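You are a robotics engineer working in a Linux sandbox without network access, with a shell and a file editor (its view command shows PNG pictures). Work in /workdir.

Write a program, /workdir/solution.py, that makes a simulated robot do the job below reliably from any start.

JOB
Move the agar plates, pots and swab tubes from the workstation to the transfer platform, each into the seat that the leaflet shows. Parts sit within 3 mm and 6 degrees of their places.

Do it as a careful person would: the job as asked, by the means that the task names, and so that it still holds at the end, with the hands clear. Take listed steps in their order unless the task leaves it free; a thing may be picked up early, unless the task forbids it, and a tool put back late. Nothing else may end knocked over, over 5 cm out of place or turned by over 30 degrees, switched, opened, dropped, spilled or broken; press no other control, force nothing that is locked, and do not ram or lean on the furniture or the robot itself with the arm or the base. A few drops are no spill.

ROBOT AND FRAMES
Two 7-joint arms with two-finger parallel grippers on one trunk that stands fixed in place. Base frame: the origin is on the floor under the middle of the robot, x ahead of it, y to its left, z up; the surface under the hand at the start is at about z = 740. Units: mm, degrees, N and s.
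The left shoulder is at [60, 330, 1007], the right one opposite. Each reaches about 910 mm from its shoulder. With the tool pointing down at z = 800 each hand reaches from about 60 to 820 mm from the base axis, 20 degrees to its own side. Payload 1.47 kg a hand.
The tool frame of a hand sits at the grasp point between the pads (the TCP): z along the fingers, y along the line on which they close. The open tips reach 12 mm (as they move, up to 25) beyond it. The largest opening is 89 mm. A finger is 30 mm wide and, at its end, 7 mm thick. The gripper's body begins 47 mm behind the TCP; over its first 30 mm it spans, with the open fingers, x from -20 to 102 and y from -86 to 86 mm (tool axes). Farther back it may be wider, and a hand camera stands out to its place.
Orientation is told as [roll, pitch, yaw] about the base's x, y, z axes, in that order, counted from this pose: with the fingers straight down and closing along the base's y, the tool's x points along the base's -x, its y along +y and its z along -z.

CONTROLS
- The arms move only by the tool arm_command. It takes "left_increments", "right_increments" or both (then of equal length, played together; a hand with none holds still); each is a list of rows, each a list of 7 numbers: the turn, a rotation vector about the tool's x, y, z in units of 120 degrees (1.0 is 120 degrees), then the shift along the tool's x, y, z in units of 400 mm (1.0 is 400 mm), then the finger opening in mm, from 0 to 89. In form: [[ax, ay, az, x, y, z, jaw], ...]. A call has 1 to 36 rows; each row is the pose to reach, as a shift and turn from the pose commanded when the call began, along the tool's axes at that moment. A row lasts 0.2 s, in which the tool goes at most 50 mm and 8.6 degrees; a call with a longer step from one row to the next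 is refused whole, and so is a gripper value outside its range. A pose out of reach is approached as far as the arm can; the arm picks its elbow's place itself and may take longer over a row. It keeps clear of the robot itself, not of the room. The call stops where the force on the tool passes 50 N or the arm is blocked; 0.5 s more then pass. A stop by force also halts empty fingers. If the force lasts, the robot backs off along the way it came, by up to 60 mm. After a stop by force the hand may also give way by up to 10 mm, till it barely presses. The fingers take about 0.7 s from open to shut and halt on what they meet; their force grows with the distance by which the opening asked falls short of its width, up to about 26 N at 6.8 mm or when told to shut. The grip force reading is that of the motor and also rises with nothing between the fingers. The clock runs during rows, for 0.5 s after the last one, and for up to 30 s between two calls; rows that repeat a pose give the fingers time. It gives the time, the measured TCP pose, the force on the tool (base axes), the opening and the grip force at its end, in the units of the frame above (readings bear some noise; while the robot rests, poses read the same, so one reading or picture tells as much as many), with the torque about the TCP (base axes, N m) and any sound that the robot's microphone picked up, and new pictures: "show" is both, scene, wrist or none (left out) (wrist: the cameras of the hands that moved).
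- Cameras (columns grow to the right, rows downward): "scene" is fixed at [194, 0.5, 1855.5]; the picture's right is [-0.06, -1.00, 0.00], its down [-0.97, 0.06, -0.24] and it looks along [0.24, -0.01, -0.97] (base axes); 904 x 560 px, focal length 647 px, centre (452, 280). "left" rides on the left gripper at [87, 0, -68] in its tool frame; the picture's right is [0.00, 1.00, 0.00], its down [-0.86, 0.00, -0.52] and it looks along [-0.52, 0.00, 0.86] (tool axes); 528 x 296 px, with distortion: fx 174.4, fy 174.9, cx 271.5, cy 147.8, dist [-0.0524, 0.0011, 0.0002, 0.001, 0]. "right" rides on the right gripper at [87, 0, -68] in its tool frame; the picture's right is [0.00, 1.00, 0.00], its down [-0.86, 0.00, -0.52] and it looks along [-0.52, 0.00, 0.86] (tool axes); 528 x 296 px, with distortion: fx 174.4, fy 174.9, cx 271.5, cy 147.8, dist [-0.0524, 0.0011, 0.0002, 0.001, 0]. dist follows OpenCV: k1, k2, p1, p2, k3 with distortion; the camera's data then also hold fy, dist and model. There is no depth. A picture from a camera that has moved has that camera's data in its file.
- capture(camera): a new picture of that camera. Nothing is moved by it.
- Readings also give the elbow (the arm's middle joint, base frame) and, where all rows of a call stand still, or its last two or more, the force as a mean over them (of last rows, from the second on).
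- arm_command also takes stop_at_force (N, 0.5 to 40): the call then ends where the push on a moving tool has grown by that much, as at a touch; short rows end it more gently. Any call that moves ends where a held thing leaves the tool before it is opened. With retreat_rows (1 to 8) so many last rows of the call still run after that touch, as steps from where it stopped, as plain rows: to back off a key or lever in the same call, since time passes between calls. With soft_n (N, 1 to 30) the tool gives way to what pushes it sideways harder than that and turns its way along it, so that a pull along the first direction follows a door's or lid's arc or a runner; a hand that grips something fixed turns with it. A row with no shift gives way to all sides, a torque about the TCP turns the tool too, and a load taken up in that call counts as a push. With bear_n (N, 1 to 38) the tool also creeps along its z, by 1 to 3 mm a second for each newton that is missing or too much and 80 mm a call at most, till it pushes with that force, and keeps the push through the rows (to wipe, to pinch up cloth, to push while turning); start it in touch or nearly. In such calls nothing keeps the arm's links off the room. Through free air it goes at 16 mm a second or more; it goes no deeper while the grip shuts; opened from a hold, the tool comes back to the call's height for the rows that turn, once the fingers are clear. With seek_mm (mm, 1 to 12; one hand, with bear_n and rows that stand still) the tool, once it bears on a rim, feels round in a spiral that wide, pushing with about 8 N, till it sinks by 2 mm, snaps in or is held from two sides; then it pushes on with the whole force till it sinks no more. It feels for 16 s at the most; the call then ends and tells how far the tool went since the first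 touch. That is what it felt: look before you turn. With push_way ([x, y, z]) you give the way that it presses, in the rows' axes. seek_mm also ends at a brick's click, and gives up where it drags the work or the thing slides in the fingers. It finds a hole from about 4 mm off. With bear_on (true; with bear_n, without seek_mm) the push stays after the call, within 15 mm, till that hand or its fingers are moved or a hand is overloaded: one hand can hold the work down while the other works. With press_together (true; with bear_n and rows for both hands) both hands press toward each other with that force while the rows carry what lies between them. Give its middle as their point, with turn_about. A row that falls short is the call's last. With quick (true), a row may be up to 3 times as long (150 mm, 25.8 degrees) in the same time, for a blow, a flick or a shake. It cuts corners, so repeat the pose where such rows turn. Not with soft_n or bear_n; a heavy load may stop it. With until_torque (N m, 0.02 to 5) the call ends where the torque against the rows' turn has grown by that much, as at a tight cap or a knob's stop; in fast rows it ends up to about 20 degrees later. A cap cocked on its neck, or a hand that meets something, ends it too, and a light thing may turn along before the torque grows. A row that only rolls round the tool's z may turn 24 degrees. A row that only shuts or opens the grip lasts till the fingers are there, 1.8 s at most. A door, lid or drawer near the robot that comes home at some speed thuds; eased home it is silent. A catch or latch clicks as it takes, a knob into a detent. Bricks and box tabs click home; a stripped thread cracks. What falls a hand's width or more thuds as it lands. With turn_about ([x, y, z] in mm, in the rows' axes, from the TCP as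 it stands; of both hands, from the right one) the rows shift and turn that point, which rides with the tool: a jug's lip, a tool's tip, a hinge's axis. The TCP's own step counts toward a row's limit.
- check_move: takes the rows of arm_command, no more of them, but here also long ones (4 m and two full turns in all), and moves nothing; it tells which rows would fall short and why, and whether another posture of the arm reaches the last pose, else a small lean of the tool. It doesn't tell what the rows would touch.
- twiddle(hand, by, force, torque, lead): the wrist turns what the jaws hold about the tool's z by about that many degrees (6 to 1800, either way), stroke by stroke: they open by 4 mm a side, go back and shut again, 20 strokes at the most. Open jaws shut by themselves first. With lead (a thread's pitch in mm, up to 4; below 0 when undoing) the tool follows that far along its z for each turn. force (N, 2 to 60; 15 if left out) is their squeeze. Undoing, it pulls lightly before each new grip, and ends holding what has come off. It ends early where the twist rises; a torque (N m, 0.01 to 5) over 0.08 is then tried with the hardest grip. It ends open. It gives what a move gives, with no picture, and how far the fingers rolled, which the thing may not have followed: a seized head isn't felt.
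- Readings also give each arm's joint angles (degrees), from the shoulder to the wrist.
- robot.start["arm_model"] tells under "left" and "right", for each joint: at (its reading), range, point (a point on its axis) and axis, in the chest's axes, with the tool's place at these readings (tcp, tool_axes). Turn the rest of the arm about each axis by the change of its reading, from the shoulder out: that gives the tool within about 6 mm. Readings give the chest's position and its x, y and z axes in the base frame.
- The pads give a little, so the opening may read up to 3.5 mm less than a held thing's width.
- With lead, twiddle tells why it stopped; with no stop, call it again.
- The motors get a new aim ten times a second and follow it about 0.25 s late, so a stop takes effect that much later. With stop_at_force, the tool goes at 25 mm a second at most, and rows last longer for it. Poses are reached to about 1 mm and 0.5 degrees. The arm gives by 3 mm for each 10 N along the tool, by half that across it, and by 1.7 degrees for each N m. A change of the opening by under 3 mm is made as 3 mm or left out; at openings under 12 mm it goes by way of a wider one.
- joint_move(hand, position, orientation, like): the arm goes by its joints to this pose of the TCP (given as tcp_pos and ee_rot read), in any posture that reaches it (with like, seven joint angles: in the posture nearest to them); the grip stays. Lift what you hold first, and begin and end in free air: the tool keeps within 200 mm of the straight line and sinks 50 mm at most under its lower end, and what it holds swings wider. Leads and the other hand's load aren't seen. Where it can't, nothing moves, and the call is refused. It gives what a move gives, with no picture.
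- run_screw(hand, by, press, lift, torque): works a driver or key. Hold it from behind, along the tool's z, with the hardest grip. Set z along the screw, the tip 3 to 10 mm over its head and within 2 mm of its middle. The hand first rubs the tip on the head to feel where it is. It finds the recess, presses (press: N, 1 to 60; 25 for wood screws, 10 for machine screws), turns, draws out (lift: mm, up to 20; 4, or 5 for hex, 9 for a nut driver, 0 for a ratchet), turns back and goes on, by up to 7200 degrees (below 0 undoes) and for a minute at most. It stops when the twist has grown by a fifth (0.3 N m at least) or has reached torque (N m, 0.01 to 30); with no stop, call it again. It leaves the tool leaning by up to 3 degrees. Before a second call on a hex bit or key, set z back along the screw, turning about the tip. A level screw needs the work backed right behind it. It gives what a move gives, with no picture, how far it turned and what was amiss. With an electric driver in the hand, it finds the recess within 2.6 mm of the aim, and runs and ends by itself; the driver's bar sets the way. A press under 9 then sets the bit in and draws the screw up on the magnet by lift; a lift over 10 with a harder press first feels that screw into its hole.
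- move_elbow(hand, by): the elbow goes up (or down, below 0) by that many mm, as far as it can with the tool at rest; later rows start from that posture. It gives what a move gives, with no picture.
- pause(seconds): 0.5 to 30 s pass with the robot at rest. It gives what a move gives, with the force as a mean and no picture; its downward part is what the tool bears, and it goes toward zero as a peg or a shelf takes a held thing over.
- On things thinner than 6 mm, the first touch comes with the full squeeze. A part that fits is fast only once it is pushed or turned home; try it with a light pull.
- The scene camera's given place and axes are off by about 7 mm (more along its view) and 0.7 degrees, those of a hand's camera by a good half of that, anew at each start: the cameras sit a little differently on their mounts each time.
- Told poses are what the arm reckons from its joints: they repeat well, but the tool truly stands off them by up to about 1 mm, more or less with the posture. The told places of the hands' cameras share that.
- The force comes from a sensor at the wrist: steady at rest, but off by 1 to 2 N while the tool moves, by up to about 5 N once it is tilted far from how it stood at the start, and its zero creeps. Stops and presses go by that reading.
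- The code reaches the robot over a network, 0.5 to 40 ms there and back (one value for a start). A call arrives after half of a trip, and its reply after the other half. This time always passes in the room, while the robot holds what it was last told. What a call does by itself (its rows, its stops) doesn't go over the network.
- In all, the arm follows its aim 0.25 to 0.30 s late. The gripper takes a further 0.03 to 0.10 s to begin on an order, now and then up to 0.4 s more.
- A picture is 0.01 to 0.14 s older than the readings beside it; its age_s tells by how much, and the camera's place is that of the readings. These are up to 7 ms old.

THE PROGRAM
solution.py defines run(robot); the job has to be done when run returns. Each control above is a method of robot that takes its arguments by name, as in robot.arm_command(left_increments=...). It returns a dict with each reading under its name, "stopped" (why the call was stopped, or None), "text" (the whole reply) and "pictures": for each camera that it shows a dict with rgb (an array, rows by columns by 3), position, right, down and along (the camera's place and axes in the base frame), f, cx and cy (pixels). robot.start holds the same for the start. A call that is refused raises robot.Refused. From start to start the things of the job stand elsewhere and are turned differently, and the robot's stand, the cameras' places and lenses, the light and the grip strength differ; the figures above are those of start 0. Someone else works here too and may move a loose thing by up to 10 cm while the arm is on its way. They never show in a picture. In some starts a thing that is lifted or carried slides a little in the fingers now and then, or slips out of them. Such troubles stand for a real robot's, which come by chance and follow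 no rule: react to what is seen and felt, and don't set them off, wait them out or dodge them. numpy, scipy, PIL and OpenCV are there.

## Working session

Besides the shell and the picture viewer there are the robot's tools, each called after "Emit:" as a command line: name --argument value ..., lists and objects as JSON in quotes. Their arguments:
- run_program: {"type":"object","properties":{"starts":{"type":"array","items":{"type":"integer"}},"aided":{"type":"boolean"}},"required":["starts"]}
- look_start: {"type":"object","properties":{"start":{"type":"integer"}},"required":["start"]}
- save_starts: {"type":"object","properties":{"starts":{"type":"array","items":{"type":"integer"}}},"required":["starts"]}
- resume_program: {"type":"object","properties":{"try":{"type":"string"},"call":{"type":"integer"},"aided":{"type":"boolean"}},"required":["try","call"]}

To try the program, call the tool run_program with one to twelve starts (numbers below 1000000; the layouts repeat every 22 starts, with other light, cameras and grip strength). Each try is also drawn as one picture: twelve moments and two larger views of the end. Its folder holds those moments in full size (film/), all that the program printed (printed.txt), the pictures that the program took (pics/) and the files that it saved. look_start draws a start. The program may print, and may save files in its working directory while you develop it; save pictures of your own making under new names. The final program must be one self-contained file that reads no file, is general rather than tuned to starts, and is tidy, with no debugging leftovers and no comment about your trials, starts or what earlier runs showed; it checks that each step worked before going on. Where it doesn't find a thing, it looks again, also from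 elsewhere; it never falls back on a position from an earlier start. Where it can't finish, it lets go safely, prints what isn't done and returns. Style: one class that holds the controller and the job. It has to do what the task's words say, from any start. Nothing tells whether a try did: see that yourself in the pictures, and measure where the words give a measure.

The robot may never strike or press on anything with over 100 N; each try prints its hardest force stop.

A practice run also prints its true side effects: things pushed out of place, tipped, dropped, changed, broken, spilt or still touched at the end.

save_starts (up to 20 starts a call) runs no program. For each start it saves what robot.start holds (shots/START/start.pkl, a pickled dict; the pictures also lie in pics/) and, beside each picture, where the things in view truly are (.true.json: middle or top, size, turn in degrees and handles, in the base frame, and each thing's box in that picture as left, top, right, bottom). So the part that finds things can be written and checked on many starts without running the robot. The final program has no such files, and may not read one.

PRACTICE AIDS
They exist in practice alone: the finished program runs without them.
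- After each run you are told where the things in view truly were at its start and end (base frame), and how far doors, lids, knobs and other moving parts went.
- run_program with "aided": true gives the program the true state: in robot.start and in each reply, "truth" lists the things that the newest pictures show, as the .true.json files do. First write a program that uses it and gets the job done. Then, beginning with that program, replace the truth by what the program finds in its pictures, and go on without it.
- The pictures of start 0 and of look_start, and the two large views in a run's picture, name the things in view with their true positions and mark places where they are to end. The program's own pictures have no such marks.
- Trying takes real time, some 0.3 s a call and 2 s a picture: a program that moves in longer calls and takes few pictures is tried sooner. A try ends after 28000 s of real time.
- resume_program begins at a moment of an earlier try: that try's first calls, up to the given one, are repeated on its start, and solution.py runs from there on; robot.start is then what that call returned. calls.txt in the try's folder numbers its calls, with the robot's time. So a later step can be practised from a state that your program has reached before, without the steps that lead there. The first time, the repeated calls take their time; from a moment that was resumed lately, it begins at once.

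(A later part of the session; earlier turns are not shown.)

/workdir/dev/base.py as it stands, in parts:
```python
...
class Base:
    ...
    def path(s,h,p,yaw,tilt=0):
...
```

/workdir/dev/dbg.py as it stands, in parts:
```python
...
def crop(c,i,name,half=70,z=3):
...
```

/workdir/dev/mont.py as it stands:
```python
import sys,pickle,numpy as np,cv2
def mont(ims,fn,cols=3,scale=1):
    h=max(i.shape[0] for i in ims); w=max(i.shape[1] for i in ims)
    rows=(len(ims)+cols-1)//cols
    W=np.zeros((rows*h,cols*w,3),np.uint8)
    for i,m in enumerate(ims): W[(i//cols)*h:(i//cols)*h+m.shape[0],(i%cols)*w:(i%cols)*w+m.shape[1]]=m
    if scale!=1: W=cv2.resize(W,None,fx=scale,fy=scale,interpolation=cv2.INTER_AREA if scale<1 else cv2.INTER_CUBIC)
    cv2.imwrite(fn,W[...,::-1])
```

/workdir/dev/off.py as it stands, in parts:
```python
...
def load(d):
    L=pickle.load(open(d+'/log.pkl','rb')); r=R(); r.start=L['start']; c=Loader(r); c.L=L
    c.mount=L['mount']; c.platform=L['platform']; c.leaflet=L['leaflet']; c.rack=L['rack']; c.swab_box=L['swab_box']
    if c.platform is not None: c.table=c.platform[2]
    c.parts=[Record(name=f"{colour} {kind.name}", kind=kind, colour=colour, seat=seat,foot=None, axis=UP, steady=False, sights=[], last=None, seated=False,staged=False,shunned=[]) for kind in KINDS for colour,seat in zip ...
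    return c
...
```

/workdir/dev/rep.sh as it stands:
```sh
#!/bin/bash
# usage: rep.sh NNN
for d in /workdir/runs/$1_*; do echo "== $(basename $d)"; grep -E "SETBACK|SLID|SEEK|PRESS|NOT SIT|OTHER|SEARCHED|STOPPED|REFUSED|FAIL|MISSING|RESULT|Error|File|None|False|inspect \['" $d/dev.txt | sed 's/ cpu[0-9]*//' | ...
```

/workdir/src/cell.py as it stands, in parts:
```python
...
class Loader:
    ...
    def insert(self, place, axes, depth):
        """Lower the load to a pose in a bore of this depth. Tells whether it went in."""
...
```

```bash
cd /workdir; dev/rep.sh 012
```

```text
== 012_start1
[102 205s]    over rel(tool) [ 1.4 -0.1 -0.3] tilt 3 SLID
[132 248s]    SEEK
[243 448s] RESULT pur[0, -1, 1]t0 yel[0, 0, 1]t0 red[0, 0, 1]t0 bro[0, -1, 1]t0 blu[1, 1, 0]t0 ora[0, 1, 0]t0 gre[0, 1, 0]t0 gre[1, 0, 0]t0 bla[0, 1, 0]t0 pin[0, 1, 0]t0
== 012_start2
[87 166s]    SEEK
[113 224s]    OTHER MOVED 32 [411.  88. 739.] orange pot: err [ -35.9 -135.1   -9.3] tilt 90/0 ASKEW n1
[118 234s]    OTHER MOVED 34 [363. -13. 766.] orange pot: err [ -24.4 -164.   -10.4] tilt 90/0 ASKEW n1
[130 254s]    over rel(tool) [ 2.7  1.  -0.5] tilt 1 SLID
[144 273s]    over rel(tool) [ 2.2  1.2 -1.3] tilt 1 SLID
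[149 278s] STOPPED arm_command stopped in row 15 (right hand): the arm was blocked; the commanded pose is now the measured one
[149 282s] CROSS FAIL right [ -18.  226. 1047.    0.    0.   90.] [  -7.  303. 1007.   -0.    0.   85.] [-139.   46.  144.  140.  -26.   80.  120.] the right hand did not get where it should
[149 282s] SETBACK the right hand did not get where it should
[150 282s] STOPPED arm_command stopped in row 5 (right hand): the arm was blocked; the commanded pose is now the measured one
[150 284s] CROSS FAIL right [ -18.  226. 1047.    0.    0.   90.] [ -14.  256. 1032.   -1.   -0.   88.] [-145.   57.  149.  142.  -26.   90.  122.] the right hand did not get where it should
[150 284s] SETBACK the right hand did not get where it should
[151 284s] STOPPED arm_command stopped in row 3 (right hand): the arm was blocked (forearm on something outside); the commanded pose is now the measured one
[151 286s] CROSS FAIL right [ -18.  226. 1047.    0.    0.   90.] [ -15.  247. 1036.   -1.    0.   89.] [-146.   58.  150.  142.  -25.   92.  123.] the right hand did not get where it should
[151 286s] SETBACK the right hand did not get where it should
[152 286s] STOPPED arm_command stopped in row 3 (right hand): the arm was blocked; the commanded pose is now the measured one
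[152 287s] CROSS FAIL right [ -18.  226. 1047.    0.    0.   90.] [ -16.  240. 1039.   -1.    0.   89.] [-146.   60.  151.  142.  -25.   93.  123.] the right hand did not get where it should
[152 287s] SETBACK the right hand did not get where it should
[180 339s]    over rel(tool) [ 3.5  0.6 -1.2] tilt 0 SLID
[186 352s]   sight 47 orange pot: MISSING
[186 352s] SETBACK the orange pot is not where it was
[191 361s]   SEARCHED 49 orange pot: err [-1.1  0.  -0.2] tilt 0/0 steady n2 [412.0, 89.0, 775.0]
[206 386s] CROSS FAIL right [ 61. 704. 856.  -0. -30. 297.] [ 24. 640. 913.  -0.   0.  76.] [-131.  -42.  142.   74.   26.   72.   91.] the right hand finds no clear way
[206 386s] SETBACK the right hand finds no clear way
[206 386s] CROSS FAIL right [ 61. 704. 856.  -0. -30. 297.] [ 24. 640. 913.  -0.   0.  76.] [-131.  -42.  142.   74.   26.   72.   91.] the right hand finds no clear way
[206 386s] SETBACK the right hand finds no clear way
[206 386s] CROSS FAIL right [ 61. 704. 856.  -0. -30. 297.] [ 24. 640. 913.  -0.   0.  76.] [-131.  -42.  142.   74.   26.   72.   91.] the right hand finds no clear way
[206 386s] SETBACK the right hand finds no clear way
[206 386s] CROSS FAIL right [ 61. 704. 856.  -0. -30. 297.] [ 24. 640. 913.  -0.   0.  76.] [-131.  -42.  142.   74.   26.   72.   91.] the right hand finds no clear way
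[206 386s] SETBACK the right hand finds no clear way
[206 386s] CROSS FAIL right [ 61. 704. 856.  -0. -30. 297.] [ 24. 640. 913.  -0.   0.  76.] [-131.  -42.  142.   74.   26.   72.   91.] the right hand finds no clear way
== 012_start4
[73 150s]    over rel(tool) [ 3.5 -0.3 -3.3] tilt 7 SLID
[104 205s]    over rel(tool) [ 2.5 -0.1 -0.4] tilt 0 SLID
[189 363s]    OTHER MOVED 48 [729.  51. 746.] green swab tube: err [ -78.9 -148.2   46.2] tilt 0/0 steady n1
[200 381s]    over rel(tool) [-8.1  0.6 -4.3] tilt 13 SLID
[201 383s]    SEEK
[205 404s]    NOT SITTING 51 green pot
[209 410s]   SEARCHED 53 green pot: err [-1.   1.8  1.6] tilt 90/86 ASKEW n2 [724.0, -53.0, 759.0]
[209 410s] PLAN green pot [758. -53. 761.] None
[209 410s] PLAN pink swab tube [729.   7. 746.] None
[209 410s] PLAN green swab tube [650. -98. 792.] None
[209 410s] PLAN black swab tube [727.  95. 746.] None
[209 410s] SETBACK no way to take the green pot was found
[213 419s]   SEARCHED 55 green pot: err [-0.7  1.   0.7] tilt 90/86 ASKEW n2 [724.0, -53.0, 759.0]
[213 419s] PLAN green pot [759. -54. 760.] None
[213 419s] PLAN pink swab tube [729.   7. 746.] None
[213 419s] PLAN green swab tube [650. -98. 792.] None
[213 419s] PLAN black swab tube [727.  95. 746.] None
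[213 419s] SETBACK no way to take the green pot was found
[217 428s]   SEARCHED 57 green pot: err [-0.5  1.5  0.4] tilt 90/86 ASKEW n2 [724.0, -53.0, 759.0]
[217 428s] PLAN green pot [759. -54. 759.] None
[217 428s] PLAN pink swab tube [729.   7. 746.] None
[217 428s] PLAN green swab tube [650. -98. 792.] None
[217 428s] PLAN black swab tube [727.  95. 746.] None
[217 428s] SETBACK no way to take the green pot was found
[221 437s]   SEARCHED 59 green pot: err [-0.7  1.5  0.7] tilt 90/86 ASKEW n2 [724.0, -53.0, 759.0]
[221 437s] PLAN green pot [759. -54. 760.] None
[221 437s] PLAN pink swab tube [729.   7. 746.] None
[221 437s] PLAN green swab tube [650. -98. 792.] None
[221 437s] PLAN black swab tube [727.  95. 746.] None
[221 437s] SETBACK no way to take the green pot was found
== 012_start6
[55 128s] STOPPED arm_command stopped in row 14 (right hand): the held thing left the tool; the commanded pose is now the measured one
[55 131s] CROSS FAIL right [-24. 543. 850.   0.  25. 184.] [  5. 480. 862.  -0.  25. 181.] [-10.   1.  15. 146.   3.   8.  -3.] the purple agar plate slipped out of the fingers
[55 131s] SETBACK the purple agar plate slipped out of the fingers
[64 152s]   SEARCHED 24 purple agar plate: err [ 0.1  0.3 -0.4] tilt 0/180 steady n1 [457.0, -269.0, 748.0]
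[74 171s]    over rel(tool) [ 4.   0.2 -1.7] tilt 177 SLID
[75 173s]    SEEK
[79 184s]    NOT SITTING 27 purple agar plate
[82 189s]   SEARCHED 28 purple agar plate: err [-0.1  1.1 -4.4] tilt 0/177 steady n0 [557.0, -552.0, 804.0]
[105 230s] STOPPED arm_command stopped in row 8 (right hand): the held thing left the tool; the commanded pose is now the measured one
[105 233s] CROSS FAIL right [ -7. 501. 845.   0.   0.  67.] [ 24. 494. 858.  -0.   0. 127.] [ 15.  12.  10. 121.  -3.  46.  55.] the red agar plate slipped out of the fingers
[105 233s] SETBACK the red agar plate slipped out of the fingers
[110 240s]   SEARCHED 35 red agar plate: err [-1.1 -0.7 -3.3] tilt 11/9 ASKEW n2 [466.0, -101.0, 752.0]
[120 258s]    over rel(tool) [ 0.9 -0.7 -1.3] tilt 4 SLID
[177 354s]    over rel(tool) [-6.3 -0.   9.6] tilt 2 SLID
[178 356s]    SEEK
[182 376s]    SEEK
[186 396s] CROSS FAIL right [ 10. 865. 893.  10.  47. 184.] [ -3. 590. 921.  -2.  35.  64.] [ 20.  44. -19.  67. -17.  90. 126.] the right hand finds no clear way
[186 396s] SETBACK the right hand finds no clear way
[186 396s] CROSS FAIL right [ 10. 865. 893.  10.  47. 184.] [ -3. 590. 921.  -2.  35.  64.] [ 20.  44. -19.  67. -17.  90. 126.] the right hand finds no clear way
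[186 396s] SETBACK the right hand finds no clear way
[186 396s] CROSS FAIL right [ 10. 865. 893.  10.  47. 184.] [ -3. 590. 921.  -2.  35.  64.] [ 20.  44. -19.  67. -17.  90. 126.] the right hand finds no clear way
[186 396s] SETBACK the right hand finds no clear way
[186 396s] CROSS FAIL right [ 10. 865. 893.  10.  47. 184.] [ -3. 590. 921.  -2.  35.  64.] [ 20.  44. -19.  67. -17.  90. 126.] the right hand finds no clear way
[186 396s] SETBACK the right hand finds no clear way
[186 396s] CROSS FAIL right [ 10. 865. 893.  10.  47. 184.] [ -3. 590. 921.  -2.  35.  64.] [ 20.  44. -19.  67. -17.  90. 126.] the right hand finds no clear way
[186 396s] SETBACK the right hand finds no clear way
[186 396s] CROSS FAIL right [ 10. 865. 893.  10.  47. 184.] [ -3. 590. 921.  -2.  35.  64.] [ 20.  44. -19.  67. -17.  90. 126.] the right hand finds no clear way
[186 396s] SETBACK the right hand finds no clear way
[186 396s] CROSS FAIL right [ 10. 865. 893.  10.  47. 184.] [ -3. 590. 921.  -2.  35.  64.] [ 20.  44. -19.  67. -17.  90. 126.] the right hand finds no clear way
[186 396s] SETBACK the right hand finds no clear way
```

```bash
cd /workdir && tail -n 12 runs/012_start4/dev.txt | cut -c1-200; sed -n '1,4p;15,62p' runs/012_start2/dev.txt | sed 's/ cpu[0-9]*//' | cut -c1-150; python - <<'E'
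import pickle,numpy as np
L=pickle.load(open('/workdir/runs/012_start2/log.pkl','rb'))
for i,s in enumerate(L['shots'][:44]):
    if s['h']=='right': print(i,np.round(s['st']['right_tcp_pos']).astype(int),np.round(s['st']['right_joint angles']).astype(int),np.round(s['st']['right_elbow']).astype(int))
print(L['start']['arm_model']['right']['range'])
E
```

```text
    self.state = self.robot.arm_command(**{hand + "_increments": rows}, **options)
                 ~~~~~~~~~~~~~~~~~~~~~~^^^^^^^^^^^^^^^^^^^^^^^^^^^^^^^^^^^^^^^^^^^
  File "/workdir/dev/devrun.py", line 11, in g
    try: o=f(**k)
           ~^^^^^
           ~~~~~~~~~~~~^^
Refused: row 1 steps farther than a row can; nothing moved

[13 20s] calib right 5 True [ 557.4 -133.8  739.3    0.1] [-1.23  2.86 -1.25  0.26  0.02 -0.14] 459.2
[15 28s] plan 6 ['purple', 'yellow', 'red', 'brown', 'blue', 'orange', 'green', 'green', 'black', 'pink']
[35 62s] calib left 5 True [ 557.4 -133.8  739.3    0.1] [-0.8  -0.19 -1.03 -0.01 -0.06  0.04] 408.6
[47 85s] leaflet [778.8 -32.9 741.5  -3.6] rack [729.2 151.2 739.3   0. ] box (array([910., 471., 779.]), array([60., 97., 40.]))
[47 85s] PLAN purple agar plate [686. 275. 745.] ('left', 0, 'spin 60 merit 11.0 play 18', array([380., -60., 739.]))
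[49 102s]   sight 19 purple agar plate: err [-1.   1.  -0.7] tilt 0/0 steady n4
[51 105s]   sight 20 purple agar plate: err [-0.3  2.2 -0.7] tilt 0/0 steady n4
[57 115s]    over rel(tool) [ 2.4 -0.4 -0.5] tilt 0 
[58 117s]    insert True [ 0.1  0.6 -0.1] calls 1
[61 120s] PLAN purple agar plate [379. -59. 739.] ('right', 0, 'spin 110 merit 11.0 play 18', 'seat')
[64 128s]   sight 22 purple agar plate: err [ 0.2  1.4 -0.7] tilt 0/0 steady n0
[66 132s]   sight 23 purple agar plate: err [ 0.2  1.6 -0.7] tilt 0/0 steady n0
[72 140s]    over rel(tool) [ 1.7  0.7 -0.6] tilt 0 
[73 142s]    insert True [0.2 0.9 0.2] calls 1
[76 145s] PLAN yellow agar plate [565. 255. 745.] ('right', 15, 'spin 230 merit 9.1 play 18', 'seat')
[78 151s]   sight 25 yellow agar plate: err [-0.6  0.1 -0.7] tilt 0/0 steady n4
[80 154s]   sight 26 yellow agar plate: err [-0.3  0.  -0.7] tilt 0/0 steady n4
[86 164s]    over rel(tool) [-0.3 -0.1  0.1] tilt 0 
[87 166s]    SEEK
[88 177s]    insert True [-1.7 -1.9  0.2] calls 2
[91 180s] PLAN red agar plate [822. 245. 739.] ('left', 15, 'spin 160 merit 9.7 play 18', array([380., -60., 739.]))
[94 188s]   sight 28 red agar plate: err [-0.8 -0.2 -0.7] tilt 0/0 steady n4
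[97 193s]   sight 29 red agar plate: err [-1.3 -0.1 -0.7] tilt 0/0 steady n4
[103 204s]    over rel(tool) [1.9 0.9 0. ] tilt 1 
[104 206s]    insert True [0.4 0.5 0.1] calls 1
[107 208s] PLAN red agar plate [380. -61. 739.] ('right', 0, 'spin 110 merit 11.0 play 18', 'seat')
[111 221s]   sight 31 red agar plate: err [ 0.7  0.9 -0.7] tilt 0/0 steady n0
[113 224s]    OTHER MOVED 32 [411.  88. 739.] orange pot: err [ -35.9 -135.1   -9.3] tilt 90/0 ASKEW n1
[113 224s]   sight 32 red agar plate: err [ 0.   2.6 -0.7] tilt 0/0 steady n0
[113 224s] PLAN red agar plate [381. -58. 739.] ('right', 0, 'spin 290 merit 10.1 play 18', 'seat')
[116 231s]   sight 33 red agar plate: err [ 0.8  0.1 -0.7] tilt 0/0 steady n1
[118 234s]    OTHER MOVED 34 [363. -13. 766.] orange pot: err [ -24.4 -164.   -10.4] tilt 90/0 ASKEW n1
[118 234s]   sight 34 red agar plate: err [ 0.8  0.1 -0.7] tilt 0/0 steady n2
[118 234s] PLAN red agar plate [382. -61. 739.] ('right', 0, 'spin 290 merit 9.9 play 18', 'seat')
[121 237s]   sight 35 red agar plate: err [ 1.5 -1.  -0.7] tilt 0/0 steady n3
[123 240s]   sight 36 red agar plate: err [ 1.7 -1.  -0.7] tilt 0/0 steady n4
[130 254s]    over rel(tool) [ 2.7  1.  -0.5] tilt 1 SLID
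[131 257s]    insert True [0.8 0.9 0.5] calls 1
[134 259s] PLAN brown agar plate [565.  98. 745.] ('right', 0, 'spin 110 merit 11.0 play 18', 'seat')
[136 262s]   sight 38 brown agar plate: err [-0.1  3.4 -0.7] tilt 0/0 steady n4
[138 265s]   sight 39 brown agar plate: err [-0.4  3.  -0.7] tilt 0/0 steady n4
[144 273s]    over rel(tool) [ 2.2  1.2 -1.3] tilt 1 SLID
[145 275s]    insert True [-0.1  0.3  1.3] calls 1
[148 278s] PLAN blue pot [563. 396. 739.] ('left', 0, 'spin 70 merit 11.0 play 18', array([350., 150., 739.]))
[149 278s] STOPPED arm_command stopped in row 15 (right hand): the arm was blocked; the commanded pose is now the measured one
[149 282s] CROSS FAIL right [ -18.  226. 1047.    0.    0.   90.] [  -7.  303. 1007.   -0.    0.   85.] [-139.   46.  144.  140.  -26.   80.  120.] th
[149 282s] SETBACK the right hand did not get where it should
[149 282s] PLAN blue pot [563. 396. 739.] ('left', 0, 'spin 110 merit 11.0 play 18', array([350., 150., 739.]))
[150 282s] STOPPED arm_command stopped in row 5 (right hand): the arm was blocked; the commanded pose is now the measured one
[150 284s] CROSS FAIL right [ -18.  226. 1047.    0.    0.   90.] [ -14.  256. 1032.   -1.   -0.   88.] [-145.   57.  149.  142.  -26.   90.  122.] th
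[150 284s] SETBACK the right hand did not get where it should
[150 284s] PLAN blue pot [563. 396. 739.] ('left', 0, 'spin 150 merit 11.0 play 18', array([350., 150., 739.]))
0 [ 504 -208 1001] [  25  -12   -6  127  -13   53 -135] [  55 -338 1305]
1 [ 564 -131  982] [  26   14   -5   98    1   69 -141] [ 169 -282 1280]
2 [ 584 -203  922] [ 25  16 -12 105   4  59 -93] [ 181 -287 1276]
3 [ 516 -150  986] [ 30  -7  -9 126  -2  46   1] [  78 -329 1304]
4 [584 -62 922] [ 37  26 -12  91   6  64  86] [ 205 -235 1249]
5 [ 564 -133  942] [ 41  16 -22 102   7  63 135] [ 169 -262 1276]
6 [ 737 -212  874] [  4  51  11  57 -10  72 -86] [ 320 -301 1150]
7 [606   0 968] [ 42  31 -11  77  -3  68  66] [ 211 -207 1232]
8 [380 -60 969] [ 49 -10  -8 127  -2  63  91] [  67 -333 1305]
22 [379 -59 852] [ 22   0  18 137   0  43 111] [ 102 -295 1300]
23 [379 -59 803] [ 23   7  17 140  -4  33 113] [ 133 -282 1292]
24 [ 558 -249  865] [  8  14   1 117   0  49 119] [ 179 -312 1279]
25 [568 256 860] [ 40  67  27  39 -28  63   8] [ 266 -128 1080]
26 [566 255 813] [ 38  68  27  44 -28  57   8] [ 272 -132 1071]
27 [ 556 -174  868] [-23  11  39 130  -6  26 -11] [ 161 -336 1287]
31 [379 -60 852] [-52 -11  91 137  16  44  98] [  66 -253 1295]
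32 [382 -61 803] [-72 -19 113 138  29  38  89] [  71 -206 1277]
33 [382 -59 852] [-69  -3 109 137   4  43 -73] [  95 -283 1299]
34 [382 -62 803] [-81 -14 122 138  20  36 -85] [  89 -228 1285]
35 [383 -62 853] [-72  -2 112 137   2  43 -72] [  98 -289 1299]
36 [382 -62 803] [-80 -14 120 138  22  36 -86] [  87 -225 1284]
37 [558 -94 865] [-124  -25  146  106   17   54  104] [ 177 -210 1253]
38 [565  98 858] [-122  -48  152   70   23   68   99] [ 213 -133 1169]
39 [565  99 809] [-121  -52  151   72   25   63   98] [ 217 -122 1151]
40 [557 -16 866] [-116  -34  141   95   24   59   97] [ 177 -167 1227]
[[-175.0, 175.0], [-116.0, 118.0], [-175.0, 175.0], [-3.0, 181.0], [-175.0, 175.0], [-95.0, 178.0], [-175.0, 175.0]]
```

```bash
cd /workdir && python - <<'E'
import sys; sys.path.insert(0,'dev')
from dbg import *
c=load('runs/012_start6'); d=load('runs/012_start2')
ims=[crop(c,i,'purple') for i in (20,24,25,26,27,28)]+[crop(d,i,n) for i,n in ((36,'red'),(37,'red'))]
mont(ims,'v/m.png',4)
E
```

```text
(no output)
```

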